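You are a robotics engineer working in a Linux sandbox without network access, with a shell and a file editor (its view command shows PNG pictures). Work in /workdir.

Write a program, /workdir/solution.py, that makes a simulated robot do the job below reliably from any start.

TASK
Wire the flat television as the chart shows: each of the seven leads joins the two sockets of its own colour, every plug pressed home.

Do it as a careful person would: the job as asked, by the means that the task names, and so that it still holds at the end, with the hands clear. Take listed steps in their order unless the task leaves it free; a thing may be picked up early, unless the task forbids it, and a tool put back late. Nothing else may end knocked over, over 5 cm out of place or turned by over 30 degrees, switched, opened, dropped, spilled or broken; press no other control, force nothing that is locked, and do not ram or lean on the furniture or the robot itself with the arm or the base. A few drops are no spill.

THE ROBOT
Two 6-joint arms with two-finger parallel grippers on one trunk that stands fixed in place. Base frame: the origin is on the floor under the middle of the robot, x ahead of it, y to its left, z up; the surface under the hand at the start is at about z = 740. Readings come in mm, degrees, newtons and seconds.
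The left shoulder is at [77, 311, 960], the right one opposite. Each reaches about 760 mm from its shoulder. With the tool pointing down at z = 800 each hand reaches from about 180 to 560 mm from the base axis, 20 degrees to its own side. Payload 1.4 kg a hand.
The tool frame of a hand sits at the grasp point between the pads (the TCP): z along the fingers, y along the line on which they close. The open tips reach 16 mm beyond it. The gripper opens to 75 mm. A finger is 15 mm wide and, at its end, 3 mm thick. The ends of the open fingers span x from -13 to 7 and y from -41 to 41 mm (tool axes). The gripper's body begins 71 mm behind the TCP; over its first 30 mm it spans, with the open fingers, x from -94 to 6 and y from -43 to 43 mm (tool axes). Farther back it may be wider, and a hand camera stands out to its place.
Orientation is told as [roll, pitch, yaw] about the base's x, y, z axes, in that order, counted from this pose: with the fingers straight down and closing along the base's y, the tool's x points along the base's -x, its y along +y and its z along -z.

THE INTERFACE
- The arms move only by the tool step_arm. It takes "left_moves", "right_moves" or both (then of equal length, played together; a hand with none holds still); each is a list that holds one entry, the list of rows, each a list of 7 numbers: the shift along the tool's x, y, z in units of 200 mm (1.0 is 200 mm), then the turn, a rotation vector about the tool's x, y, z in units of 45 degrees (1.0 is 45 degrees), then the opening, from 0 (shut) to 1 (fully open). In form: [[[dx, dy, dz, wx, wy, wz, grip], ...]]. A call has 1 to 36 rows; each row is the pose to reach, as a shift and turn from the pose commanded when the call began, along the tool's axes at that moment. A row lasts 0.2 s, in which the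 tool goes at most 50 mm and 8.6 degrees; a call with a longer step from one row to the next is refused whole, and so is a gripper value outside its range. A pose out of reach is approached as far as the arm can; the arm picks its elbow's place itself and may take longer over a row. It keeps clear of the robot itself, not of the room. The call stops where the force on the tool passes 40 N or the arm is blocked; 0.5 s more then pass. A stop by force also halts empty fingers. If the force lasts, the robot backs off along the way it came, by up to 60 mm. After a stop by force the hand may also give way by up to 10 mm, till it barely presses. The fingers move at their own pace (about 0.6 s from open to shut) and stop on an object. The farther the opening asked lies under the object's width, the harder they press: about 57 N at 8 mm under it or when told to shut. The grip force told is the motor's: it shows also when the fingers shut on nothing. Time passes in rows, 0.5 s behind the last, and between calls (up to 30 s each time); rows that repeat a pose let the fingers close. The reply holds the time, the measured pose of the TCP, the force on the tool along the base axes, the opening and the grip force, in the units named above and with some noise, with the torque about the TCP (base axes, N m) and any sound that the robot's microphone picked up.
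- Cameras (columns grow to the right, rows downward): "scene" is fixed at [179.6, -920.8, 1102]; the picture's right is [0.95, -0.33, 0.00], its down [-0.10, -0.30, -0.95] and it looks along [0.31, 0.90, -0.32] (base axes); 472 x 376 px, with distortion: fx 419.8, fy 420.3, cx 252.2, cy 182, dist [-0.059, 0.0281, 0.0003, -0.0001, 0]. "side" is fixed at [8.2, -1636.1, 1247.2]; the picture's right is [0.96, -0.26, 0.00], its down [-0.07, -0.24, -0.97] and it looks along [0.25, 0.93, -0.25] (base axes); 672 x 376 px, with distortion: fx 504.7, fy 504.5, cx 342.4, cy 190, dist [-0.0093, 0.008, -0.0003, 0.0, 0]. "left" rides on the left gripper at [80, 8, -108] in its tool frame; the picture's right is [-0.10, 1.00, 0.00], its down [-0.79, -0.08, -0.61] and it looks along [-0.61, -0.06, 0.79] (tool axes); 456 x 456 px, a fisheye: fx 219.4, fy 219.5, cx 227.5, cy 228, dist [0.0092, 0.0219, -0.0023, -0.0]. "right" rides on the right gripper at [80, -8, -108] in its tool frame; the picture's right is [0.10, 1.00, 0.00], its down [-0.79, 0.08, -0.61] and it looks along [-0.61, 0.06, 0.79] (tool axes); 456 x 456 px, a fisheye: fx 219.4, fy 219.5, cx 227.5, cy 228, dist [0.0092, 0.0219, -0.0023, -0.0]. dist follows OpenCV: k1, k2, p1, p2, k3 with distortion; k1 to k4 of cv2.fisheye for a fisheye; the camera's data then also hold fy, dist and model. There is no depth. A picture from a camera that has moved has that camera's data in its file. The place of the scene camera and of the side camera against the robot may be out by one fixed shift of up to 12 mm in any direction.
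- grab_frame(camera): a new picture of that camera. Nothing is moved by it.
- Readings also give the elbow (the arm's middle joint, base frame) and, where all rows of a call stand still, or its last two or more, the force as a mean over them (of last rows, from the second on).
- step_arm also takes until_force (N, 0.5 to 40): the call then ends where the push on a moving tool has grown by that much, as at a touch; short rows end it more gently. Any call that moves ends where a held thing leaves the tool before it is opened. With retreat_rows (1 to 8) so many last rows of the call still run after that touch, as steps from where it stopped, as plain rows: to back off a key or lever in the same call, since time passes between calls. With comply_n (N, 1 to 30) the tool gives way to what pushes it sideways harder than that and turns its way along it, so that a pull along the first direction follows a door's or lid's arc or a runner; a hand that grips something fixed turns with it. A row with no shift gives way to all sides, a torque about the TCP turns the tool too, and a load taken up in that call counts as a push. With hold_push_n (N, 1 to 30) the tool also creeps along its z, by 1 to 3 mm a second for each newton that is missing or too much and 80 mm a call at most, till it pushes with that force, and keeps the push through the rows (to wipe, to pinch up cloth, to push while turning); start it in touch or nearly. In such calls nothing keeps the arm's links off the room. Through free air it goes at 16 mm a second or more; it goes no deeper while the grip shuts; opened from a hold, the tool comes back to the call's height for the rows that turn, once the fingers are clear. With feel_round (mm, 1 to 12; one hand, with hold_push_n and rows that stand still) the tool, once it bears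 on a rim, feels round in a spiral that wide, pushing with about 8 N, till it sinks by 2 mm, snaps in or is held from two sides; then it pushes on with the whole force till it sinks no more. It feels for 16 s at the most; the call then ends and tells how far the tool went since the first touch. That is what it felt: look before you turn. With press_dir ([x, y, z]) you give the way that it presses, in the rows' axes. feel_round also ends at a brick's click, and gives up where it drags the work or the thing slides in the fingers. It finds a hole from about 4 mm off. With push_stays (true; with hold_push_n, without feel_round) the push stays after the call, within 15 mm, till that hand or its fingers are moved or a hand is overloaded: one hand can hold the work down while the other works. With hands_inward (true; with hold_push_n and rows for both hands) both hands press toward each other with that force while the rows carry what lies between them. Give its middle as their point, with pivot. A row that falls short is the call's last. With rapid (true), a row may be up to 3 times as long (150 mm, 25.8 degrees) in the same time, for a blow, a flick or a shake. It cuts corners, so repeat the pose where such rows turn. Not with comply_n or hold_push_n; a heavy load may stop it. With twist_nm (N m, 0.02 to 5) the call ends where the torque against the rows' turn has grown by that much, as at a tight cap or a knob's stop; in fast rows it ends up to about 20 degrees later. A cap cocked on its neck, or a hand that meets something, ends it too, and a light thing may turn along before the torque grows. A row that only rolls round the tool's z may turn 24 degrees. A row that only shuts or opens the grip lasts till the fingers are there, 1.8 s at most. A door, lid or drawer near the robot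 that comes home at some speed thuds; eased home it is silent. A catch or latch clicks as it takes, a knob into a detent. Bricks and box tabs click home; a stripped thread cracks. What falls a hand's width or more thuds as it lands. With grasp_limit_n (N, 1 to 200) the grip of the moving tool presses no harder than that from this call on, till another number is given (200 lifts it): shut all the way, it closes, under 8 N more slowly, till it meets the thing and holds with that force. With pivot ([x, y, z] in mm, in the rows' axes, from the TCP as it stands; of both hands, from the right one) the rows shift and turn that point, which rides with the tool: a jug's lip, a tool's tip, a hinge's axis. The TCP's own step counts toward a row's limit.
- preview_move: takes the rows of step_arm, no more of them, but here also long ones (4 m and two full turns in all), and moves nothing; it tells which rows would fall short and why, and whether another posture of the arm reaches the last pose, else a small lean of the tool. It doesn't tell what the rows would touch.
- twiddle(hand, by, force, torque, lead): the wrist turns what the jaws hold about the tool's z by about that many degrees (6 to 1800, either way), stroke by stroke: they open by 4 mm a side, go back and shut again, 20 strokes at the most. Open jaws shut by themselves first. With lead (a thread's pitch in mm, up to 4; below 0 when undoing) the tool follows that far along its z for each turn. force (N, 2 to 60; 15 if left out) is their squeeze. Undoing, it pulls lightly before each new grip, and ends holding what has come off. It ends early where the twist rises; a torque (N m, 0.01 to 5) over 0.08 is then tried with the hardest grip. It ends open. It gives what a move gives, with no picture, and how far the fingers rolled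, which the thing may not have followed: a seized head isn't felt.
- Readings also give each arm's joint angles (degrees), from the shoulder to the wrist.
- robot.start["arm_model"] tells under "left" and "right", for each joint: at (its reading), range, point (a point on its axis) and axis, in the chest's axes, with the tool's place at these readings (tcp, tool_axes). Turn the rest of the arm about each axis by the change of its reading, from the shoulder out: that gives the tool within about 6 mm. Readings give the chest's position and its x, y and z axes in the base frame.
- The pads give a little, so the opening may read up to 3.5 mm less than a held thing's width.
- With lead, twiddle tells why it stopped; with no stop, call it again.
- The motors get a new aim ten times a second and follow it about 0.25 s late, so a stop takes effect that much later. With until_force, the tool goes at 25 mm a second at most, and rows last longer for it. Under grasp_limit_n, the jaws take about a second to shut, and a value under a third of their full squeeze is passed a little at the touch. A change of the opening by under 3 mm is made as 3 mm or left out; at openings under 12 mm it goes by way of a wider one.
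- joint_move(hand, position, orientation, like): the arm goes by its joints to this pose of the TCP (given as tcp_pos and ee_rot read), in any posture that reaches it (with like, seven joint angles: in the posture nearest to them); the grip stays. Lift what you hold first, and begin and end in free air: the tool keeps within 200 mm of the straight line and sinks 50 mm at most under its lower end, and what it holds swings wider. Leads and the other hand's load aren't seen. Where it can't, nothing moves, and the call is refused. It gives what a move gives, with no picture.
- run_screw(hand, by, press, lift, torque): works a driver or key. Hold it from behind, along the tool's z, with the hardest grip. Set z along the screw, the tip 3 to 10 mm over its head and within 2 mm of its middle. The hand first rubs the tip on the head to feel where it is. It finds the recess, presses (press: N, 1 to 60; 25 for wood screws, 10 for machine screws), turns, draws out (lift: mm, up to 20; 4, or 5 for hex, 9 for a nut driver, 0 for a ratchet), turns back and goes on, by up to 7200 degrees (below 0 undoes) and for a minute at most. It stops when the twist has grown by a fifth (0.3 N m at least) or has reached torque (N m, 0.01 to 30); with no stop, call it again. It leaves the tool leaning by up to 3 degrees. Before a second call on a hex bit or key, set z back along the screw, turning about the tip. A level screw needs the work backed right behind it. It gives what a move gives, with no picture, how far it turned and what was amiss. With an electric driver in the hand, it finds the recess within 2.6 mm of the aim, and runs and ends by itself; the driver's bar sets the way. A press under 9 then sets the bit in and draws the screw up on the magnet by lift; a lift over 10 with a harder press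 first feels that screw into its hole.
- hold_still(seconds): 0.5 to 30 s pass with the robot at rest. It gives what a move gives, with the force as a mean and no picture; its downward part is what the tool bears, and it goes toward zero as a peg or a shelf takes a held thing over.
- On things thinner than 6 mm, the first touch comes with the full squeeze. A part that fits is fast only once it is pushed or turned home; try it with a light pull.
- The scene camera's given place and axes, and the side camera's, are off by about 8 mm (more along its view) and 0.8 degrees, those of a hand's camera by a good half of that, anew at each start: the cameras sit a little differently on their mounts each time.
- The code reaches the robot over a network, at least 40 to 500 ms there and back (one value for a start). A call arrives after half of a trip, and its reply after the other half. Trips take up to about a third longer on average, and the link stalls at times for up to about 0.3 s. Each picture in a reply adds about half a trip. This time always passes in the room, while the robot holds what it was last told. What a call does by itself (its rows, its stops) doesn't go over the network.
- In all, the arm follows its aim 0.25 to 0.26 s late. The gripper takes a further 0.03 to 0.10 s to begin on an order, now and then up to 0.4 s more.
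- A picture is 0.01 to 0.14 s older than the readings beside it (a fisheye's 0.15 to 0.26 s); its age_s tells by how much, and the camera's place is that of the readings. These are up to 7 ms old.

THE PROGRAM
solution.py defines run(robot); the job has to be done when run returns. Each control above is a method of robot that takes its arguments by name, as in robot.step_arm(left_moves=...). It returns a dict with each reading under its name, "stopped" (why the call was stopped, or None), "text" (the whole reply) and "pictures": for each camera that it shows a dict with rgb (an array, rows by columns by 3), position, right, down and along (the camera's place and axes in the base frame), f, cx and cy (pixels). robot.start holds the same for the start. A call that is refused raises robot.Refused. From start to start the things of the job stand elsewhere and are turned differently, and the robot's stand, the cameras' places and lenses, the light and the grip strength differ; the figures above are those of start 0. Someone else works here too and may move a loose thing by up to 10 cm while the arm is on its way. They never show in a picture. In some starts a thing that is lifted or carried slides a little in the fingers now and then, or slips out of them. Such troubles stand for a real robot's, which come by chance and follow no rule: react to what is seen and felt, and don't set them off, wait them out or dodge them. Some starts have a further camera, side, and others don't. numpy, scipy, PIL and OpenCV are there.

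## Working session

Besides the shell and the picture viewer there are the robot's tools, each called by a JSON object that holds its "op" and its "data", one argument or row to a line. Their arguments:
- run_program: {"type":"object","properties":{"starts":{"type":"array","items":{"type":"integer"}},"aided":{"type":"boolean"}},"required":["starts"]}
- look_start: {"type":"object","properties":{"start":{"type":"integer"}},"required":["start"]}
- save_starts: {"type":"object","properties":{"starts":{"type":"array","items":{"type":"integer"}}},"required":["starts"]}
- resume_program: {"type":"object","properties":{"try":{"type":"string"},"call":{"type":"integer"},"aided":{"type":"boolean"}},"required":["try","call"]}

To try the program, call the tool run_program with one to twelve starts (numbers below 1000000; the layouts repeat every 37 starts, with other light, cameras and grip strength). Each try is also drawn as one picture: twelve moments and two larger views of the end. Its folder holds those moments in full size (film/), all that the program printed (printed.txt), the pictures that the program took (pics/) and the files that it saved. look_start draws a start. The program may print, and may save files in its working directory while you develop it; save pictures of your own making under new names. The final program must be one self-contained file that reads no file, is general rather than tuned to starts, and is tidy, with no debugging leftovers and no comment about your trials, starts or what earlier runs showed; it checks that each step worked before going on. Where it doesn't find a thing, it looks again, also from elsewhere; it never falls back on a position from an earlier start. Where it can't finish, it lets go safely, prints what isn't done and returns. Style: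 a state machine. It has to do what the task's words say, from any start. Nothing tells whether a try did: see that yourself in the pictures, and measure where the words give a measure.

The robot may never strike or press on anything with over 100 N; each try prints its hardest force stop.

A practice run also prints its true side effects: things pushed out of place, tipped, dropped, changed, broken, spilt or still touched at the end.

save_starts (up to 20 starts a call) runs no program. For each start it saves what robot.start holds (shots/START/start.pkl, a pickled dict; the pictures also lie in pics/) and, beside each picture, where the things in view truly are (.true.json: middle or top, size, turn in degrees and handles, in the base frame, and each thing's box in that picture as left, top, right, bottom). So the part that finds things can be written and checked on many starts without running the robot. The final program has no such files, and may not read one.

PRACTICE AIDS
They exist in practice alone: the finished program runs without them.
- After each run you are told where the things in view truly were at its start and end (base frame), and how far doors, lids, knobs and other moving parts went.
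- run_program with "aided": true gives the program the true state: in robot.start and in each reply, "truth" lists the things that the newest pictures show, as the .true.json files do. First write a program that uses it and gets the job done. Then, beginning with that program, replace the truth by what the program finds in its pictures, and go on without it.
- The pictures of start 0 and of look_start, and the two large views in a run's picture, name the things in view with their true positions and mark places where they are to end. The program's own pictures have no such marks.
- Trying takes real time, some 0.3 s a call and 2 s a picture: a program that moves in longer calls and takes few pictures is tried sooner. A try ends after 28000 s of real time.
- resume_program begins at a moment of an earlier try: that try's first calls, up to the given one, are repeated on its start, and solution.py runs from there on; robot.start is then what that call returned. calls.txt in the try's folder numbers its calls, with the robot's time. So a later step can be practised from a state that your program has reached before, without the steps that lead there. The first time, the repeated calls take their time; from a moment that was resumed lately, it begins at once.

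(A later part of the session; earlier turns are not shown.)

```bash
cd /workdir; cat src/c_plan.py src/d_move.py
```

```text
# ---------------------------------------------------------------- planning

# Balls (x, y, z, radius) that stand for a hand; a finger's y counts from its pad.
FINGER_BALLS = np.array([(3, 2, 12, 4), (-4, 2, 11, 4), (2, 3, 0, 5), (-14, 3, -1, 5), (0, 6, -17, 7), (-28, 6, -18, 7),
                         (-4, 10, -38, 11), (-46, 9, -40, 10), (-7, 14, -60, 15), (-45, 14, -60, 15), (-78, 12, -62, 14)])
BODY_BALLS = np.array([*((x, y, -86, 19) for x in (-77, -44, -11) for y in (-26, 26)), (-44, 0, -122, 34),
                       (10, 0, -128, 9), (35, 0, -128, 9), (60, 0, -128, 9), (90, 0, -125, 21)])
RADII = np.r_[FINGER_BALLS[:, 3].repeat(2), BODY_BALLS[:, 3], 40, 38, 45, 42, 42, 45, 50, 45]
TIPS, FINGERS = 8, 2 * len(FINGER_BALLS)
CAMERA = np.array([80.0, 0, -108])


def lack(value, wanted):
    """0 where a value is as large as wanted, 1 where it is zero, and more below that."""
    return np.square(np.maximum(wanted - value, 0) / wanted)


def optimise(cost, centre, spread, count=400):
    """The cheapest vector that random search finds round a centre, and its cost; cost takes a stack of them."""
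    x = np.vstack([centre, centre + RANDOM.normal(size=(2 * count, len(centre))) * spread])
    for width in (0.5, 0.3, 0.17, 0.09, 0.04, 0.0):
        costs = cost(x)
        elite = x[np.argsort(costs)[:max(2, int(40 * width))]]
        noise = RANDOM.normal(size=(count // 2, len(centre))) * RANDOM.uniform(0.2, 1.3, (count // 2, 1))
        x = np.vstack([elite, elite[RANDOM.integers(len(elite), size=count // 2)] + noise * width * spread])
    return elite[0], float(costs.min())


class Posture:
    """An arm at a stack of joint angles, as balls."""

    def __init__(self, hand, q, gap, margin=None):
        joints, self.tool = joint_frames(hand, q)
        self.hand, self.q = hand, q
        self.margin = np.minimum(q - JOINT_LOW, JOINT_HIGH - q).min(-1) if margin is None else margin
        fingers = (FINGER_BALLS[:, None, :3] + [0, gap / 2, 0]) * [[1, 1, 1], [1, -1, 1]]
        (shoulder, _), (elbow, _), (knuckle, _), (wrist, axis) = joints[1:5]
        links = [wrist, wrist + 74 * SIDE[hand] * axis, *(knuckle + t * (elbow - knuckle) for t in np.linspace(0, 1, 5)),
                 (shoulder + elbow) / 2]
        self.balls = np.concatenate([put(self.tool, np.vstack([*fingers, BODY_BALLS[:, :3]])), np.stack(links, -2)], -2)

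    @classmethod
    def at(cls, hand, pose, gap):
        q, margin = inverse(hand, pose)
        return cls(hand, q, gap, margin)

    def distance(self, points, radii, skip=0):
        """The least distance to other balls, leaving out the first of its own."""
        own = self.balls[..., skip:, :]
        squares = (np.square(own).sum(-1)[..., None] + np.square(points).sum(-1)[..., None, :]
                   - 2 * own @ np.swapaxes(points, -1, -2))
        return (np.sqrt(np.maximum(squares, 0)) - RADII[skip:, None] - radii).min((-1, -2))

    def crowding(self, other, meeting=False):
        """The cost of being near the other arm; where the hands meet, their fingers may come close."""
        if not meeting:
            return 3 * lack(self.distance(other.balls, RADII), 30)
        return 3 * lack(np.minimum(self.distance(other.balls, RADII, FINGERS), other.distance(self.balls, RADII, FINGERS)), 25)


def cable_curve(start, out, end, back, count=9):
    """Points on a slack cable that leaves its two ends in these directions."""
    start, out, end, back = np.broadcast_arrays(start, out, end, back)
    handle = 25 + 0.3 * norm(end - start)[..., None]
    t = np.linspace(0, 1, count)[:, None]
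    weights = np.hstack([(1 - t) ** 3, 3 * t * (1 - t) ** 2, 3 * t ** 2 * (1 - t), t ** 3])
    return weights @ np.stack([start, start + handle * out, end + handle * back, end], -2)


def box_distance(points, low, high):
    outside = np.maximum(np.subtract(low, points), points - high)
    return norm(np.maximum(outside, 0)) + np.minimum(outside.max(-1), 0)


class Room:
    """What stands about: the table, the robot's stand, the television with its seated plugs, and the chart."""

    def __init__(self):
        self.tv, self.seated = tv_guess(420, 50, 0), set()

    def socket(self, colour, index):
        return self.tv @ shift(*SOCKETS[colour][index], 0)

    def local(self, points):
        return (points - place(self.tv)) @ self.tv[:3, :3]

    def on_table(self, points):
        """Whether points lie beside the television and the chart."""
        x, y, _ = np.moveaxis(self.local(points), -1, 0)
        return (x < -128) | (np.abs(y) > np.where(x > 165, 300, 212))

    def clearance(self, points, table=True):
        local = self.local(points)
        chart = np.maximum(0.94 * (185 + 0.35 * local[..., 2] - local[..., 0]), np.abs(local[..., 1]) - 290)
        return np.minimum.reduce([points[..., 2] - TABLE_Z * table, box_distance(local, (-118, -206, -99), (138, 206, -3)), chart,
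                                  box_distance(points, (-200, -435, 0), (168, 435, 846)),
                                  norm(points[..., :2] - [-20, 0]) - 60])

    def plugs(self, sockets):
        return put(self.tv, [(*SOCKETS[colour][index], z) for colour, index in sockets for z in (10, 24)])

    def arch(self, colour):
        """Points on the cable of a lead that is wired."""
        a, b = put(self.tv, [(*xy, 20) for xy in SOCKETS[colour]])
        return cable_curve(a, 1.4 * Z, b, 1.4 * Z)[1:-1]

    def tangle(self, posture, sockets, skip=0):
        """The cost of being near the plugs in these sockets and near the cables between them."""
        cost = 3 * lack(posture.distance(self.plugs(sockets), 10, skip), 12) if sockets else 0
        arches = [self.arch(colour) for colour, index in sockets if index == 0 and (colour, 1) in sockets]
        return cost + (0.15 * np.minimum(lack(posture.distance(np.vstack(arches), 3), 25), 3) if arches else 0)

    def strain(self, posture, room=30, skip=0):
        """The cost of a posture: near a joint's limit, near straight, or nearer than room to anything."""
        clearance = (self.clearance(posture.balls) - RADII)[..., skip:].min(-1)
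        base = posture.distance(np.array([[60, -300 * SIDE[posture.hand], z] for z in (890, 960)]), 60)
        return (3 * lack(posture.margin, 9) + 0.5 * lack(posture.q[..., 2] - JOINT_LOW[2], 35)
                + 3 * lack(clearance, room) + 3 * lack(base, 30) + self.tangle(posture, self.seated, skip))


# ---------------------------------------------------------------- how plugs are held and seated

GRASP_POINT, CABLE_POINT, STUB = np.array([2.0, 0, 14.5]), np.array([0.0, 0, 12.0]), 45.0
FLAT_TILT, STEEP_TILT = 51.0, 39.0
LEAN, SIDE_LEAN = 9.0, 5.0
BEND = 22.0
JOINT_STIFFNESS = np.array([80.0, 80, 80, 10, 10, 10])


class Hold:
    """How a hand holds a lead: the near plug's pose in the tool's frame, and how far behind it the grip is."""

    def __init__(self, plug, stub=0.0):
        self.plug, self.stub = plug, stub
        self.wide = abs(plug[1, 1]) > abs(plug[1, 0])
        self.tilt = np.degrees(np.arctan2(plug[0, 2], plug[2, 2]))

    @classmethod
    def on_plug(cls, wide, tilt):
        return cls(shift(GRASP_POINT) @ turn(Y, tilt) @ turn(Z, 0 if wide else 90))

    @classmethod
    def on_cable(cls, wide, tilt=90.0, stub=STUB):
        return cls(shift(CABLE_POINT) @ turn(Y, tilt) @ turn(Z, 0 if wide else 90) @ shift(0, 0, stub), stub)

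    def outlet(self, tool):
        """Where the free cable leaves the hand, and in which direction."""
        plug = tool @ self.plug
        return place(plug) - max(self.stub, PLUG_BACK) * plug[..., :3, 2], -plug[..., :3, 2]

    def free_length(self, colour):
        return LEAD_LENGTH[colour] - 7 - PLUG_BACK - max(self.stub, PLUG_BACK)

    def hanging(self, tool, colour):
        """The far plug's pose when it hangs free."""
        start, way = self.outlet(tool)
        angle = np.arccos(np.clip(-way[..., 2:], -1, 1))
        drop = self.free_length(colour) + PLUG_BACK - 2 * BEND * (1 - np.cos(angle / 2))
        at = start + unit(way * [1, 1, 0]) * 2 * BEND * np.sin(angle / 2) - drop * Z
        rot = turn(unit(np.cross(way, -Z)), np.degrees(angle[..., 0])) @ tool @ self.plug @ turn(X, 180)
        return frame(rot[..., :3, :3], at)


def pressing(hand, q, point, force):
    """How far the joints' aims have to lead for a force at a point."""
    return np.degrees(jacobian(hand, q, point)[:3].T @ force / JOINT_STIFFNESS)


class Berth:
    """One way for a hand to seat a plug: the socket, the hand's heading on the television, and its tilt."""

    def __init__(self, hand, colour, index, yaw, tilt):
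        self.hand, self.colour, self.index, self.yaw = hand, colour, index, yaw
        self.key, self.hold = (colour, index), Hold.on_plug(yaw == 0, tilt)
        self.steep = tilt < FLAT_TILT

    def mouth(self, tv):
        """The middle of the socket's mouth, with x along the hand's heading."""
        return tv @ shift(*SOCKETS[self.colour][self.index], 0) @ turn(Z, self.yaw)

    def plug(self, tv, tip, lean=0.0, side=0.0):
        """The plug's pose with its tip here, leaning away from the hand and to the left."""
        return (self.mouth(tv) @ shift(tip) @ turn(Y, lean) @ turn(X, -side) @ DOWN
                @ turn(Z, 0 if self.hold.wide else 90) @ shift(0, 0, -PLUG_TIP))

    def seated(self, tv):
        return self.plug(tv, (SEAT_HEIGHT - PLUG_TIP) * Z)

    def postures(self, tv):
        """The arm with the plug home, at the socket's mouth, and above it."""
        plugs = [self.seated(tv), self.plug(tv, 3 * Z, LEAN, SIDE_LEAN), self.plug(tv, 40 * Z, LEAN)]
        return Posture.at(self.hand, np.array(plugs) @ inv(self.hold.plug), 22)

    def cost(self, room):
        postures = self.postures(room.tv)
        q = postures.q[0] + pressing(self.hand, postures.q[0], place(self.mouth(room.tv)), -30 * Z)
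        return (room.strain(postures, 3, FINGERS).max() + lack(Posture(self.hand, q, 22).margin, 4)
                + 0.1 * self.hold.wide + 0.3 * self.steep)


def wirings(room, colour):
    """The ways to wire a lead, each (cost, first berth, second berth)."""
    ways = []
    for hand in HANDS:
        berths = [Berth(hand, colour, index, yaw, tilt)
                  for index in (0, 1) for yaw in (-90, 0, 90) for tilt in (FLAT_TILT, STEEP_TILT)]
        costs = {berth: berth.cost(room) for berth in berths}
        for second in berths:
            other = colour, 1 - second.index
            ahead = unit(place(inv(second.mouth(room.tv)) @ room.socket(*other)))[0]
            cost = costs[second] + room.tangle(second.postures(room.tv), {other}).max() + 0.4 * max(0.2 - ahead, 0)
            ways += [(cost + costs[first] + 0.3 * first.steep, first, second) for first in berths if first.key == other]
    return sorted(ways, key=lambda way: way[0])[:16]


def plan_order(room, nearer):
    """The leads' order and wirings, so that hands stay clear of what is wired; nearer tells each lead's side."""
    options = {}
    for colour, hand in nearer.items():
        options[colour] = []
        for cost, first, second in wirings(room, colour):
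            handovers = 1 if first.hand == hand else 2 * second.hold.wide
            postures = [berth.postures(room.tv) for berth in (first, second)]
            clash = {other: sum(room.tangle(posture, {(other, 0), (other, 1)}).max() for posture in postures)
                     for other in nearer if other != colour}
            options[colour].append((cost + 0.3 * handovers, clash, (first, second)))
    plans = {frozenset(): (0.0, [])}
    for _ in nearer:
        longer = {}
        for done, (total, steps) in plans.items():
            for colour in (colour for colour in nearer if colour not in done):
                for cost, clash, berths in options[colour]:
                    cost += total + sum(clash[other] for other in done)
                    if cost < longer.get(done | {colour}, (np.inf,))[0]:
                        longer[done | {colour}] = cost, steps + [berths]
        plans = longer
    return plans[frozenset(nearer)][1]


# ---------------------------------------------------------------- moving

FRICTION = np.array([0.4, 1.1, 0.8, 0.8, 0.8, 0.6])
PLAY = np.array([0.6, 0.8, 0.8, 1.5, 1.3, 2.0])
SAG = np.array([0, -0.5, -0.3, 0.2, 0, 0])
FULL_OPEN = 75.0
PARK = {hand: shift(300, 430 * SIDE[hand], 1020) @ DOWN for hand in HANDS}


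class Setback(Exception):
    """A step did not work out; the state machine looks again and decides anew."""


def read_pose(reading, hand):
    rot = Rotation.from_euler("xyz", reading[hand + "_ee_rot"], degrees=True).as_matrix()
    return frame(rot, reading[hand + "_tcp_pos"]) @ DOWN


def picture_pose(picture):
    u, _, v = np.linalg.svd(np.array([picture["right"], picture["down"], picture["along"]], float).T)
    return frame(u @ v, picture["position"])


def table_colour(view):
    """The colour that a neutral grey as bright as the table has in this picture."""
    pixels = view.rgb[view.free[..., 0] > 0]
    red, blue = (pixels[:, i] / (pixels[:, 1] + 1) for i in (0, 2))
    pixels = pixels[(red > 0.8) & (red < 1.15) & (blue > 0.78) & (blue < 1.12)]
    return np.median(pixels[pixels[:, 1] >= np.percentile(pixels[:, 1], 60)], 0) / TABLE_TINT


class Arms:
    """Both arms, commanded in joint angles, and their cameras."""

    def __init__(self, robot):
        self.robot, self.reading, self.heard = robot, robot.start, ""
        self.offset = {hand: np.zeros(6) for hand in HANDS}
        self.aim = {hand: self.joints(hand) for hand in HANDS}
        self.opening = {hand: FULL_OPEN for hand in HANDS}
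        self.sag = {hand: SAG.copy() for hand in HANDS}
        self.mount = {hand: inv(read_pose(robot.start, hand)) @ picture_pose(robot.start["pictures"][hand])
                      for hand in HANDS}
        self.balance = {hand: np.ones(3) for hand in HANDS}

    def joints(self, hand):
        return inverse(hand, read_pose(self.reading, hand))[0] + self.offset[hand]

    def tool(self, hand):
        return forward(hand, self.joints(hand))

    def gap(self, hand):
        return self.reading[hand + "_finger_gap"]

    def correct(self, offsets):
        """From now on, count each arm's joint angles with these offsets to its readings."""
        for hand in HANDS:
            self.aim[hand] = self.aim[hand] + offsets[hand] - self.offset[hand]
        self.offset = offsets

    def look(self, hand):
        self.picture = self.robot.grab_frame(camera=hand)["pictures"][hand]
        return View(self.picture, self.tool(hand), self.mount[hand], self.gap(hand), self.balance[hand])

    def calibrate(self, hand):
        """Find a camera's colour cast and its place on the hand; it has to look at the table."""
        self.balance[hand] = np.ones(3)
        self.balance[hand] = table_colour(self.look(hand))
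        view = View(self.picture, self.tool(hand), self.mount[hand], self.gap(hand), self.balance[hand])
        mount, found = calibrate_mount(view, self.mount[hand])
        if found > 0.6:
            self.mount[hand] = mount
        return found > 0.6

    def home(self, hand):
        """Go to the parking pose by an absolute command, which later steps count from."""
        self.reading = self.robot.joint_move(hand=hand, position=place(PARK[hand]).tolist(), orientation=[0, 0, 0])
        self.aim[hand] = inverse(hand, PARK[hand])[0] + self.offset[hand]

    def play(self, rows):
        """Send rows of joint aims, equally many for each hand named."""
        for first in range(0, len(next(iter(rows.values()))), 36):
            moves = {}
            for hand, aims in rows.items():
                poses = forward(hand, np.array([self.aim[hand], *aims[first:first + 36]]) - self.offset[hand])
                moves[hand + "_moves"] = [[[*map(float, untwist(step) / ([200] * 3 + [45] * 3)),
                                            self.opening[hand] / FULL_OPEN] for step in inv(poses[0]) @ poses[1:]]]
            self.reading = self.robot.step_arm(**moves)
            self.heard += "".join(line for line in self.reading["text"].split("\n") if "heard" in line)
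            for hand, aims in rows.items():
                self.aim[hand] = self.joints(hand) if self.reading["stopped"] else aims[first:first + 36][-1]
            if self.reading["stopped"]:
                raise Setback(f"a move was stopped ({self.reading['stopped']})")

    def sweep(self, stations, step=36.0, hold=1):
        """Pass through joint angles, in step for the hands named, in rows that the robot accepts."""
        rows = {hand: [self.aim[hand]] for hand in stations}
        for goals in zip(*stations.values()):
            goals, count = {hand: goal + self.sag[hand] for hand, goal in zip(stations, goals)}, 1
            for hand, goal in goals.items():
                poses = forward(hand, np.linspace(rows[hand][-1], goal, 5))
                hops = np.array([untwist(hop) for hop in inv(poses[:-1]) @ poses[1:]])
                count = max(count, np.ceil(4 * max(norm(hops[:, :3]).max() / step, norm(hops[:, 3:]).max() / 7.6)))
            for hand, goal in goals.items():
                rows[hand] += list(np.linspace(rows[hand][-1], goal, int(count) + 1)[1:])
        self.play({hand: aims[1:] + aims[-1:] * hold for hand, aims in rows.items()})

    def glide(self, hand, *poses, step=25.0):
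        self.sweep({hand: list(inverse(hand, np.array(poses))[0])}, step)

    def run_up(self, hand, pose, start):
        """The joint steps from a pose back to a start, each long enough to take up the joint's play."""
        away = inverse(hand, start)[0] - inverse(hand, pose)[0]
        return np.where(away < 0, -1, 1) * np.maximum(np.abs(away), PLAY)

    def close_in(self, hand, pose, away):
        """Reach a pose closely: back off, then creep up, so that friction acts the same way each time."""
        goal, drag = inverse(hand, pose)[0], -np.sign(away) * FRICTION
        creep = [goal + drag + away * share for share in (0.85, 0.6, 0.38, 0.2, 0.08, 0)]
        self.sweep({hand: [goal + away - drag] * 2 + creep}, 20, hold=2)
        self.sag[hand] = np.clip(self.sag[hand] + 0.6 * (goal - self.joints(hand)), SAG - 1, SAG + 1)

    def push(self, hand, pose, point, force, rows):
        """Lead the soft joints beyond a pose, so that the hand presses with this force at the point."""
        q = inverse(hand, pose)[0]
        goal = q + pressing(hand, q, point, force)
        self.sweep({hand: list(np.linspace(self.aim[hand] - self.sag[hand], goal, rows + 1)[1:])}, hold=2)

    def grip(self, hand, opening):
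        self.opening[hand] = opening
        self.play({hand: [self.aim[hand]]})
```

```bash
cd /workdir; cat src/e_cell.py; cat src/z_run.py; cat dev/u.py
```

```text
# ---------------------------------------------------------------- both arms and the lead between them

class Cell:
    """The arms in the room, what they hold of the lead at hand, and the moves that have to respect both."""

    def __init__(self, robot):
        self.arms, self.room = Arms(robot), Room()
        self.colour, self.holds = None, {}

    def posture(self, hand):
        return Posture(hand, self.arms.joints(hand), self.arms.opening[hand])

    def anchors(self):
        """The backs of this lead's seated plugs."""
        return [place(self.room.socket(*key)) + (SEAT_HEIGHT + PLUG_BACK) * Z
                for key in self.room.seated if key[0] == self.colour]

    def load_cost(self, postures):
        """The cost of pulling the held lead taut, or of dragging its plugs over things."""
        ends, length, cost = self.anchors(), LEAD_LENGTH.get(self.colour, 0) - 7 - 2 * PLUG_BACK, 0
        for hand, hold in self.holds.items():
            ends.append(hold.outlet(postures[hand].tool)[0])
            length -= max(hold.stub - PLUG_BACK, 0)
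            cost = cost + 2 * lack(self.room.clearance(place(postures[hand].tool @ hold.plug)) - PLUG_TIP, 25)
        if self.holds and len(ends) > 1:
            return cost + 3 * lack(length - norm(ends[0] - ends[1]), 25)
        for hand, hold in self.holds.items():
            hanging = place(hold.hanging(postures[hand].tool, self.colour))
            cost = cost + lack(self.room.clearance(hanging) - PLUG_TIP, 70)
            cost = cost + 0.3 * lack(postures[OTHER[hand]].distance(hanging[..., None, :], 12), 25)
        return cost

    def travel(self, goals, load=True):
        """Bring the hands to their goals by a way that keeps clear of everything; an arm without a goal stays."""
        start = np.concatenate([self.arms.joints(hand) for hand in HANDS])
        end = np.concatenate([inverse(hand, goals[hand])[0] if hand in goals else self.arms.joints(hand) for hand in HANDS])
        free = np.repeat([hand in goals for hand in HANDS], 6)

        def course(x, count):
            t = np.linspace(0, 1, count + 2)[1:-1, None]
            paced = t + np.tanh(x[:, None, 12:]).repeat(6, -1) * np.sin(np.pi * t) / np.pi
            return start + (end - start) * paced + free * x[:, None, :12] * np.sqrt(np.sin(np.pi * t))

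        def cost(x):
            q = course(x, 11)
            postures = {hand: Posture(hand, q[..., 6 * i:6 * i + 6], self.arms.opening[hand]) for i, hand in enumerate(HANDS)}
            total = sum(self.room.strain(postures[hand]) for hand in goals) + postures["left"].crowding(postures["right"])
            return (total + load * self.load_cost(postures)).mean(-1) + np.square(x[:, :12] / 100).sum(-1)

        x = np.zeros(14)
        if cost(x[None])[0] > 0.03:
            x, _ = optimise(cost, x, np.array([8, 8, 10, 12, 10, 12] * 2 + [0.7, 0.7]), 160)
        count = int(np.clip(np.abs(end - start).max() / 8 + np.abs(x[:12]).max() / 3, 1, 9))
        q = np.vstack([course(x[None], count)[0], end])
        self.arms.sweep({hand: list(q[:, 6 * i:6 * i + 6]) for i, hand in enumerate(HANDS) if hand in goals})

    def viewpoint(self, hand, target, distance, yaw=0.0, pitch=0.0):
        """A pose, near the one asked for, from which the hand's camera has a free view of the target."""
        def poses(x):
            return shift(target) @ attitude(x[:, 0], x[:, 1]) @ shift(-CAMERA - x[:, 2:] * unit(Z - 0.12 * X))

        wanted, spread = np.array([yaw, pitch, distance]), np.array([30, 15, 40.0])
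        x, _ = optimise(lambda x: self.room.strain(Posture.at(hand, poses(x), self.arms.opening[hand]), 45)
                        + 0.05 * np.square((x - wanted) / spread).sum(-1), wanted, spread, 100)
        return poses(x[None])[0]

    def look_at(self, hand, target, distance, yaw=0.0, pitch=0.0):
        self.travel({hand: self.viewpoint(hand, target, distance, yaw, pitch), OTHER[hand]: PARK[OTHER[hand]]})
        return self.arms.look(hand)

    def meeting_cost(self, holder, tool, plug, wanted):
        """The cost of offering a plug to the other hand, and that hand's pose; it may grip from either side."""
        taker, offer = OTHER[holder], Posture.at(holder, tool, 2)
        costs, poses = [], []
        for flip in (0, 180):
            pose = plug @ turn(Z, flip) @ inv(wanted.plug)
            near, far = (Posture.at(taker, pose @ shift(0, 0, -back), 32) for back in (0, 60))
            costs.append(self.room.strain(near) + self.room.strain(far) + offer.crowding(near, True) + offer.crowding(far, True))
            poses.append(pose)
        better = costs[0] < costs[1]
        cost = self.room.strain(offer) + self.room.strain(Posture.at(holder, tool @ shift(0, 0, -45), 20)) + np.minimum(*costs)
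        return cost, np.where(better[:, None, None], *poses)

    def plan_hanging(self, holder, wanted):
        """Poses for the holder to let the far plug hang, and for the other hand to grip there."""
        hold, side = self.holds[holder], SIDE[holder]
        steepest = min(hold.tilt % 360 - 30, 75)
        centre, spread = np.array([370, 40 * side, 1060, -75 * side, steepest - 5]), np.array([50, 80, 30, 35, 15.0])

        def rate(x):
            tool = shift(x[:, :3]) @ attitude(x[:, 3], np.minimum(x[:, 4], steepest))
            plug = hold.hanging(tool, self.colour)
            cost, pose = self.meeting_cost(holder, tool, plug, wanted)
            cost += lack(self.room.clearance(place(plug)), 115) + 0.01 * np.square((x - centre) / spread).sum(-1)
            return cost, tool, pose

        x, cost = optimise(lambda x: rate(x)[0], centre, spread)
        if cost > 3:
            raise Setback("the hands cannot meet at the hanging plug")
        return (part[0] for part in rate(x[None])[1:])

    def plan_stub(self, holder, wanted):
        """Poses for the holder to offer the plug next to its fingers, and for the other hand to grip it."""
        hold, side, anchors = self.holds[holder], SIDE[holder], self.anchors()
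        centre = np.r_[anchors[0] + 100 * Z if anchors else (370, 0, 1040), -80 * side, 75, 0]
        spread = np.array([60, 60, 25, 25, 18, 55.0])

        def rate(x):
            tool = shift(x[:, :3]) @ attitude(*x[:, 3:].T)
            plug = tool @ hold.plug
            cost, pose = self.meeting_cost(holder, tool, plug, wanted)
            hanging = place(hold.hanging(tool, self.colour))
            cable = cable_curve(*hold.outlet(tool), anchors[0] if anchors else hanging, Z)
            if anchors:
                spare = hold.free_length(self.colour) - norm(np.diff(cable, axis=-2)).sum(-1)
                cost += 2 * lack(spare + 10, 20) + 0.05 * np.square((spare - 10) / 30)
            else:
                cost += lack(self.room.clearance(hanging), 90)
            eye = put(pose, [CAMERA - 20 * Z])
            sight = eye + np.linspace(0, 0.8, 7)[:, None] * (place(plug)[:, None] - eye)
            cost += 0.6 * lack(norm(cable[:, 2:, None] - sight[:, None]).min((1, 2)), 35)
            cost += 0.3 * lack(Posture.at(OTHER[holder], pose, 32).distance(cable[:, 3:], 2), 20)
            cost += 0.3 * lack(Posture.at(holder, tool, 2).distance(cable[:, 3:], 2), 12)
            return cost + 0.005 * np.square((x - centre) / spread).sum(-1), tool, pose

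        x, cost = optimise(lambda x: rate(x)[0], centre, spread, 700)
        if cost > 4:
            raise Setback("the hands cannot meet at the second plug")
        return (part[0] for part in rate(x[None])[1:])

    def plan_escort(self, berth):
        """A pose for the helper that leaves the cable slack while the other hand seats its plug."""
        helper = OTHER[berth.hand]
        hold, side, busy = self.holds[helper], SIDE[helper], berth.postures(self.room.tv)
        busy = Posture(berth.hand, busy.q[::2, None], 22)
        back = place(berth.seated(self.room.tv)) + PLUG_BACK * Z
        centre = np.r_[back + [0, 70 * side, 110], -75 * side, 55, 0]
        spread = np.array([60, 60, 30, 30, 20, 25.0])

        def cost(x):
            tool = shift(x[:, :3]) @ attitude(*x[:, 3:].T)
            posture, cable = Posture.at(helper, tool, 2), cable_curve(*hold.outlet(tool), back, Z)
            spare = hold.free_length(self.colour) - norm(np.diff(cable, axis=-2)).sum(-1)
            return (self.room.strain(posture) + posture.crowding(busy).max(0) + 2 * lack(spare + 5, 20)
                    + lack(self.room.clearance(place(tool @ hold.plug)), 70)
                    + 0.01 * np.square((x - centre) / spread).sum(-1))

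        x, _ = optimise(cost, centre, spread)
        return shift(x[:3]) @ attitude(*x[3:])




def run(robot):
    Job(robot).run()
import sys,pickle,json,glob,os,time; sys.path.insert(0,'/workdir/dev')
from lib import *
np.set_printoptions(precision=2,suppress=True,linewidth=220)
def tool_of(r,h): return frame(Rotation.from_euler('xyz',r[h+'_ee_rot'],degrees=True).as_matrix(),r[h+'_tcp_pos'])@DOWN
def cam_of(p):
    u,_,v=np.linalg.svd(np.array([p['right'],p['down'],p['along']],float).T); return frame(u@v,p['position'])
def start(s): return pickle.load(open(f'/workdir/shots/{s}/start.pkl','rb'))
def nominal(h):
    s=SIDE[h]; u,_,v=np.linalg.svd(np.array([[-.0975*s,.995,0],[-.787,-.077*s,-.612],[-.609,-.06*s,.791]]).T); return frame(u@v,[80,8*s,-108])
def crop(v,c,r,sc,pts=(),gain=150):
    M=np.array([[sc,0,-(c[0]-r)*sc],[0,sc,-(c[1]-r)*sc]],float); im=cv2.warpAffine(v.rgb,M,(int(2*r*sc),)*2,flags=cv2.INTER_CUBIC)
    im=np.clip(im*gain,0,255).astype(np.uint8)[:,:,::-1].copy()
    for uv,col in pts:
        for p in np.atleast_2d(uv)@M[:,:2].T+M[:,2]: cv2.circle(im,(int(p[0]*16),int(p[1]*16)),14,col,-1,cv2.LINE_AA,4)
    return im
def label(im,t):
    for i,l in enumerate(str(t).split('\n')):
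        cv2.putText(im,l,(3,13+14*i),0,.45,(0,0,0),3); cv2.putText(im,l,(3,13+14*i),0,.45,(255,255,255),1)
    return im
def sheet(ims,n,f='/workdir/v/a.png'):
    h=max(i.shape[0] for i in ims); w=max(i.shape[1] for i in ims)
    ims=[cv2.copyMakeBorder(i,0,h-i.shape[0],0,w-i.shape[1],cv2.BORDER_CONSTANT) for i in ims]
    ims+=[ims[0]*0]*(-len(ims)%n); cv2.imwrite(f,np.vstack([np.hstack(ims[i:i+n]) for i in range(0,len(ims),n)]))
def loadpic(f):
    f=f.replace('.png',''); d=json.load(open(f+'.json')); d['rgb']=cv2.imread(f+'.png')[:,:,::-1].copy(); return d
def table_colour(p,tool,h):
    v=View(p,tool,nominal(h),75,np.ones(3)); px=v.rgb[v.free[...,0]>0]; r=px[:,0]/(px[:,1]+1); b=px[:,2]/(px[:,1]+1)
    px=px[(r>.85)&(r<1.1)&(b>.83)&(b<1.08)]; px=px[px[:,1]>np.percentile(px[:,1],60)]; return np.median(px,0)/TABLE_TINT
_m={}
def startview(s,h):
    st=start(s); p=st['pictures'][h]; t=tool_of(st,h); bal=table_colour(p,t,h)
    m,f=calibrate_mount(View(p,t,nominal(h),75,bal),nominal(h)); _m[s,h]=m,bal,f
    return View(p,t,m,75,bal)
def runview(f,s,h,gap=75):
    if (s,h) not in _m: startview(s,h)
    m,bal,_=_m[s,h]; p=loadpic(f); return View(p,cam_of(p)@inv(nominal(h)),m,gap,bal)
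```

```bash
cd /workdir; cat src/f_job.py
```

```text
# ---------------------------------------------------------------- the job

CABLE_GAP, NARROW_GAP, WIDE_GAP = (0.7, 4.5), (10.5, 13.6), (13.6, 16.8)


class Job(Cell):
    """The state machine: each state is a method that does one step, checks it, and returns the next state."""

    def __init__(self, robot):
        super().__init__(robot)
        self.plan, self.lies = [], {}

    def run(self):
        state = self.survey
        while state:
            try:
                state = state()
            except Setback as setback:
                print(f"{self.colour or 'start'}, {state.__name__}: {setback}")
                state = self.recover

    # ---- looking round

    def survey(self):
        arms, room = self.arms, self.room
        for hand in HANDS:
            arms.home(hand)
        for hand in HANDS:
            arms.grip(hand, FULL_OPEN)
            for x in (330, 420, 500):
                if arms.calibrate(hand):
                    break
                self.look_at(hand, (x, 480 * SIDE[hand], TABLE_Z), 330)
        sightings = []
        for hand in HANDS:
            side = SIDE[hand]
            for yaw, pitch, distance, aside in ((0, 5, 360, 0), (-45, 20, 270, 0), (15, 0, 250, 70), (-90, 25, 230, -50),
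                                                (-85, 45, 190, 0)):
                known = any(seen[0] == hand for seen in sightings)
                view = self.look_at(hand, put(room.tv, [(0, aside * side, 0)])[0], distance, yaw * side, pitch)
                tv, found = find_tv(view, room.tv, 15 if known else 80)
                if found > 0.6:
                    sightings.append((hand, arms.joints(hand) - arms.offset[hand], inv(view.tool) @ tv))
                    offsets, room.tv = fit_offsets(sightings, tv)
                    arms.correct(offsets)
        if min(sum(seen[0] == hand for seen in sightings) for hand in HANDS) < 3:
            raise Setback("the television was not seen well enough")
        scores = dict.fromkeys(SOCKETS, 0.45)
        for x in (330, 520):
            self.travel({hand: self.viewpoint(hand, (x, place(room.tv)[1] + 340 * SIDE[hand], TABLE_Z), 360) for hand in HANDS})
            for view in [arms.look(hand) for hand in HANDS]:
                for colour in SOCKETS:
                    path, score = find_lead(view, colour, room.on_table)
                    if score > scores[colour]:
                        scores[colour], self.lies[colour] = score, path.mean(0)
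        self.plan = plan_order(room, {colour: self.nearer(self.lies[colour]) if colour in self.lies else None
                                      for colour in SOCKETS})
        return self.decide

    def nearer(self, point):
        return "left" if point[1] > place(self.room.tv)[1] else "right"

    def decide(self):
        """Choose the next step from what is seated and what is held."""
        self.plan = [berths for berths in self.plan if any(berth.key not in self.room.seated for berth in berths)]
        if not self.plan:
            return self.finish
        first, second = self.plan[0]
        self.colour, inserter, helper = first.colour, first.hand, OTHER[first.hand]
        has_plug = inserter in self.holds and not self.holds[inserter].stub
        if first.key in self.room.seated:
            return self.seat if has_plug else self.take_stub if helper in self.holds else self.unplug
        if has_plug:
            return self.seat if helper in self.holds else self.hand_over
        if helper in self.holds and self.suits(self.holds[helper], first if first.steep else second):
            return self.take_stub if first.steep else self.take_hanging
        return self.hand_over if self.holds else self.fetch

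    @staticmethod
    def suits(hold, berth):
        """Whether the plug next to this grip on the cable can be taken for a berth."""
        return hold.tilt > 0 and 33 < hold.stub < 66 and hold.wide == berth.hold.wide

    def berth(self):
        return next(berth for berth in self.plan[0] if berth.key not in self.room.seated)

    # ---- fetching a lead

    def locate(self):
        """Find the lead at hand where it lies; returns the hand on that side, its view, and the lead's course."""
        middle = place(self.room.tv)[1]
        spots = [np.array([x, middle + side * y, TABLE_Z]) for y in (320, 500) for x in (320, 520) for side in (1, -1)]
        if self.colour in self.lies:
            spots = sorted([self.lies[self.colour], *spots], key=lambda spot: norm(spot - self.lies[self.colour]))
        for spot in spots:
            for _ in range(2):
                hand = self.nearer(spot)
                self.arms.opening[hand] = FULL_OPEN
                view = self.look_at(hand, spot * [1, 1, 0] + TABLE_Z * Z, 320)
                path, score = find_lead(view, self.colour, self.room.on_table)
                if score > 0.65:
                    self.lies[self.colour] = path.mean(0)
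                    return hand, view, path
                if score < 0.3:
                    break
                spot = path.mean(0)
        raise Setback("the lead was not found")

    def plan_pick(self, hand, view, path):
        """The best grip on a lying cable near the plug at the start of its course: cost, tool pose and hold."""
        first, second = self.plan[0]
        berth = first if first.steep else second
        step, flip, pitch = (a.ravel() for a in np.meshgrid(np.arange(5, 10), (0, 180), np.arange(-24, 37, 6.0)))
        yaw = heading(path[step + 1] - path[step - 1]) + flip
        tool = attitude(yaw, pitch)
        corner = np.clip(pitch / 2, -5, 5)[:, None] * X + 15.5 * Z
        tool = shift(path[step] * [1, 1, 0] + TABLE_Z * Z) @ tool @ shift(-corner)
        holds = [Hold.on_cable(False, 90 + p - f, s * TRACE_STEP) for s, f, p in zip(step, flip, pitch)]
        handovers = [1 if hand == berth.hand else 2 * (not self.suits(hold, berth)) for hold in holds]
        posture = Posture.at(hand, tool, 20)
        footprint = put(shift(path[step]) @ turn(Z, yaw), [(x, y, 0) for x in (-9, -3, 3, 9) for y in range(-15, 16, 3)])
        cost = (self.room.strain(posture, 12, FINGERS) + self.room.strain(Posture.at(hand, shift(0, 0, 60) @ tool, 20))
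                + 3 * lack((self.room.clearance(posture.balls, False) - RADII).min(-1), 6)
                + 1.5 * np.tanh(clutter(view, self.colour, footprint).sum(-1) / 2) + 0.3 * np.array(handovers)
                + np.square(pitch / 40) + np.square((step * TRACE_STEP - STUB) / 35))
        best = np.argmin(cost)
        return cost[best], tool[best], holds[best], path

    def fetch(self):
        """Pinch the lead's cable just behind a plug and lift it."""
        arms = self.arms
        hand, view, whole = self.locate()
        cost, tool, hold, whole = min((self.plan_pick(hand, view, path) for path in (whole, whole[::-1])), key=lambda p: p[0])
        if cost > 5:
            raise Setback("the lead lies out of reach")
        arms.opening[hand] = 20
        self.travel({hand: shift(0, 0, 70) @ tool})
        away = arms.run_up(hand, tool, shift(0, 0, 20) @ tool)
        arms.close_in(hand, shift(0, 0, 35) @ tool, away)
        view = arms.look(hand)
        path, score = find_lead(view, self.colour, lambda points: norm(points - whole[0]) < 28, whole=False)
        if score < 0.4:
            raise Setback("the lead is no longer there")
        _, tool, hold, _ = self.plan_pick(hand, view, path)
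        arms.close_in(hand, shift(0, 0, 4) @ tool, away)
        arms.push(hand, tool, place(tool), -4 * Z, 2)
        arms.grip(hand, 0)
        arms.glide(hand, shift(0, 0, 15) @ tool, shift(0, 0, 40) @ tool, step=12)
        if not CABLE_GAP[0] < arms.gap(hand) < CABLE_GAP[1]:
            arms.glide(hand, shift(0, 0, 12) @ tool)
            arms.grip(hand, 20)
            arms.glide(hand, shift(0, 0, 70) @ tool)
            raise Setback("the cable was missed")
        self.holds[hand] = hold
        over = (whole[-1] - whole[0]) * [0.55, 0.55, 0] + 230 * Z

        def lifted(x):
            return shift(x[:, :3] + over + place(tool)) @ attitude(heading(-tool[:3, 0]), x[:, 3])

        x, _ = optimise(lambda x: self.room.strain(Posture.at(hand, lifted(x), 2)) + np.square(x / [200, 200, 60, 150]).sum(-1),
                        np.zeros(4), np.array([50, 50, 15, 20.0]), 100)
        self.travel({hand: lifted(x[None])[0]}, load=False)
        self.measure_stub(hand)
        return self.decide

    def measure_stub(self, hand):
        """Look at the plug next to the fingers that hold the cable; returns its pose."""
        hold, view = self.holds[hand], self.arms.look(hand)
        fits = []
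        for wide in (hold.wide, not hold.wide):
            prior = view.tool @ Hold.on_cable(wide, hold.tilt, hold.stub).plug
            prior = shift(5 * np.cross(np.cross(prior[:3, 2], -Z), prior[:3, 2])) @ prior
            fits.append(find_plug(view, self.colour, prior, (5, 5, 5, 9, 9, 9)))
        plug, found = fits[int(fits[1][1] > fits[0][1] + 0.08)]
        if found > 0.35:
            local = inv(view.tool) @ plug
            self.holds[hand] = Hold.on_cable(Hold(local).wide, hold.tilt, norm(place(local) - CABLE_POINT))
            return plug
        return view.tool @ hold.plug

    # ---- from hand to hand

    def take(self, hand, wanted, goal, spread):
        """Steer the open fingers to a grip on, or just behind, a plug in the air, and shut them."""
        arms = self.arms
        away = arms.run_up(hand, goal, goal @ shift(0, 0, -18))
        tolerance = np.array([4, 4, 3] if wanted.stub else [1.4, 3, 1.4])
        spread = np.array(spread, float)
        for turn_no, back in enumerate((50, 22, 0, 0, 0, 0, 0)):
            arms.close_in(hand, goal @ shift(0, 0, -back), away)
            view = arms.look(hand)
            plug, found = find_plug(view, self.colour, goal @ wanted.plug, spread)
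            if found < 0.35:
                raise Setback("the plug is not where it should be")
            goal = (plug if turn_no < 2 else frame((goal @ wanted.plug)[:3, :3], place(plug))) @ inv(wanted.plug)
            if inverse(hand, goal)[1] < 1:
                raise Setback("the plug is out of reach")
            if not back and (np.abs(place(inv(view.tool) @ plug) - place(wanted.plug)) < tolerance).all():
                break
            spread = np.minimum(spread, [6, 6, 6, 4, 4, 6] if back > 30 else [4, 4, 4, 3, 3, 5])
        arms.grip(hand, 0)
        low, high = CABLE_GAP if wanted.stub else WIDE_GAP if wanted.wide else NARROW_GAP
        if low < arms.gap(hand) < high:
            self.holds[hand] = wanted
            if wanted.stub or self.measure_grasp(hand, arms.look(hand), wanted):
                return
        self.let_go(hand, 32)
        raise Setback("the grip did not close well")

    def measure_grasp(self, hand, view, wanted):
        """Find how the plug sits in the fingers; returns whether it can be seated like that."""
        hold = self.holds[hand]
        spread = (2, 0.5, 2, 0.7, 4, 0.7) if hold.wide else (0.5, 2, 2, 4, 0.7, 0.7)
        prior = shift(place(hold.plug) * [1, 0, 1]) @ turn(Y, hold.tilt) @ turn(Z, 0 if hold.wide else 90)
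        plug, found = find_plug(view, self.colour, view.tool @ prior, spread)
        if found < 0.35:
            return False
        self.holds[hand] = hold = Hold(inv(view.tool) @ plug)
        error = place(inv(wanted.plug) @ hold.plug)
        return -3 < error[2] < 5 and norm(error[:2]) < 5 and abs(hold.tilt - wanted.tilt) < 9

    def let_go(self, hand, opening):
        """Open a hand and draw it back."""
        self.holds.pop(hand, None)
        self.arms.grip(hand, opening)
        tool = self.arms.tool(hand)
        self.arms.glide(hand, tool @ shift(0, 0, -20), tool @ shift(0, 0, -45), step=15)

    def offer(self, holder, tool, goal):
        self.arms.opening[OTHER[holder]] = 32
        self.travel({holder: tool, OTHER[holder]: goal @ shift(0, 0, -70)})

    def grip_hanging(self, holder, wanted):
        tool, goal = self.plan_hanging(holder, wanted)
        self.offer(holder, tool, goal)
        self.arms.robot.hold_still(seconds=1.5)
        self.take(OTHER[holder], wanted, goal, (14, 14, 8, 3, 3, 10))

    def hand_over(self):
        """The free hand pinches the cable above the hanging plug; a hand that only held the cable lets go."""
        (holder, hold), = self.holds.items()
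        first, second = self.plan[0]
        self.grip_hanging(holder, Hold.on_cable((first if first.steep and hold.stub else second).hold.wide))
        if hold.stub:
            self.let_go(holder, 24)
        self.measure_stub(OTHER[holder])
        return self.decide

    def take_hanging(self):
        berth = self.berth()
        self.grip_hanging(OTHER[berth.hand], berth.hold)
        return self.decide

    def take_stub(self):
        """The inserter takes the plug next to the helper's fingers, and the helper lets go."""
        berth = self.berth()
        helper = OTHER[berth.hand]
        tool, goal = self.plan_stub(helper, berth.hold)
        self.offer(helper, tool, goal)
        plug = self.measure_stub(helper)
        _, goal = self.meeting_cost(helper, self.arms.tool(helper)[None], plug[None], berth.hold)
        self.take(berth.hand, berth.hold, goal[0], (5, 5, 5, 3, 3, 5))
        self.let_go(helper, 10)
        return self.decide

    # ---- seating a plug

    def sight(self, berth):
        """Look at the held plug and its socket; returns the television's pose and the tip's place at the mouth."""
        view = self.arms.look(berth.hand)
        tv, found = view.fit(TV_SHARP.outline, self.seen_tv, self.seen_tv, [10, 10, 10, 3, 3, 3], (6, 4, 3, 2, 2, 1.5))
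        if found < 0.5:
            tv, found = track_tv(view, self.room.tv, 5, 1.2)
        if found < 0.45:
            raise Setback("the television is not where it was")
        self.seen_tv, self.room.tv = tv, tv_guess(*place(tv)[:2], heading(tv[:3, 0]))
        if not self.measure_grasp(berth.hand, view, berth.hold):
            raise Setback("the plug has shifted in the fingers")
        return put(inv(berth.mouth(tv)) @ view.tool @ self.holds[berth.hand].plug, [PLUG_TIP * Z])[0]

    def tool_for(self, berth, tip, lean, side):
        return berth.plug(self.seen_tv, tip, lean, side) @ inv(self.holds[berth.hand].plug)

    def line_up(self, berth, aim):
        """Bring the leaning plug's tip just above a point of the socket's mouth."""
        tool = self.tool_for(berth, aim, LEAN, SIDE_LEAN)
        away = self.arms.run_up(berth.hand, tool, shift(0, 0, 10) @ tool)
        for height in (8, 2.5, 2.5, 2.5, 2.5, 2.5):
            self.arms.close_in(berth.hand, self.tool_for(berth, aim + height * Z, LEAN, SIDE_LEAN), away)
            miss = self.sight(berth) - aim
            if miss[2] < 5 and abs(miss[0]) < 1.5 and abs(miss[1]) < 0.9:
                break

    def press(self, berth):
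        """Drop the tongue's low corner into the slot, slide it to the slot's corner, stand it up and push."""
        arms, hand = self.arms, berth.hand
        mouth, grasp = berth.mouth(self.seen_tv), self.holds[hand].plug @ shift(0, 0, PLUG_TIP)
        upright = berth.seated(self.seen_tv)[:3, :3]
        landing, arms.heard = place(arms.tool(hand) @ grasp), ""

        def lean_on(force, rows, attitude_change=None):
            tip = arms.tool(hand) @ grasp
            if attitude_change is not None:
                tip = frame((mouth @ turn(attitude_change) @ inv(mouth))[:3, :3] @ upright, place(tip))
            arms.push(hand, tip @ inv(grasp), place(tip), mouth[:3, :3] @ force, rows)
            return norm((place(arms.tool(hand) @ grasp) - landing)[:2]) < 10 + abs(force[2]) / 3 and "snap" not in arms.heard

        going = (lean_on([1.5, 0, -5], 2) and lean_on([3, 3.5, -6], 4) and lean_on([9, 1, -11], 5)
                 and lean_on([6, 0, -13], 5, np.zeros(3)) and lean_on([3, 0, -20], 3, np.zeros(3)))
        if going and self.sight(berth)[2] < -1.5:
            for force, change in ((26, (0, -3, 0)), (28, (0, 4, 0)), (32, (0, 0, 0))):
                if not lean_on([2, 0, -force], 3, np.array(change, float)):
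                    break
        lean_on([0, 0, -4], 3)
        lean_on([0, 0, -1], 1)
        return self.sight(berth)[2] < SEAT_HEIGHT - PLUG_TIP + (2.5 if "snap" in arms.heard else 0.8)

    def seat(self):
        berth = self.berth()
        hand, helper = berth.hand, OTHER[berth.hand]
        self.seen_tv = self.room.tv
        self.travel({hand: self.tool_for(berth, 35 * Z, LEAN, SIDE_LEAN),
                     helper: self.plan_escort(berth) if helper in self.holds else PARK[helper]})
        self.sight(berth)
        for back, aside in ((3, 1), (3, 1), (4.5, 1), (1.5, 1), (3, 2), (3, 0)):
            self.line_up(berth, np.array([-back * (0.65 if berth.hold.wide else 1), -aside, 0]))
            if self.press(berth):
                self.room.seated.add(berth.key)
                self.let_go(hand, 26)
                return self.decide
        raise Setback("the plug does not go in")

    # ---- setbacks and the end

    def unplug(self):
        return None

    def recover(self):
        return None

    def finish(self):
        self.travel(PARK)
        return None
```

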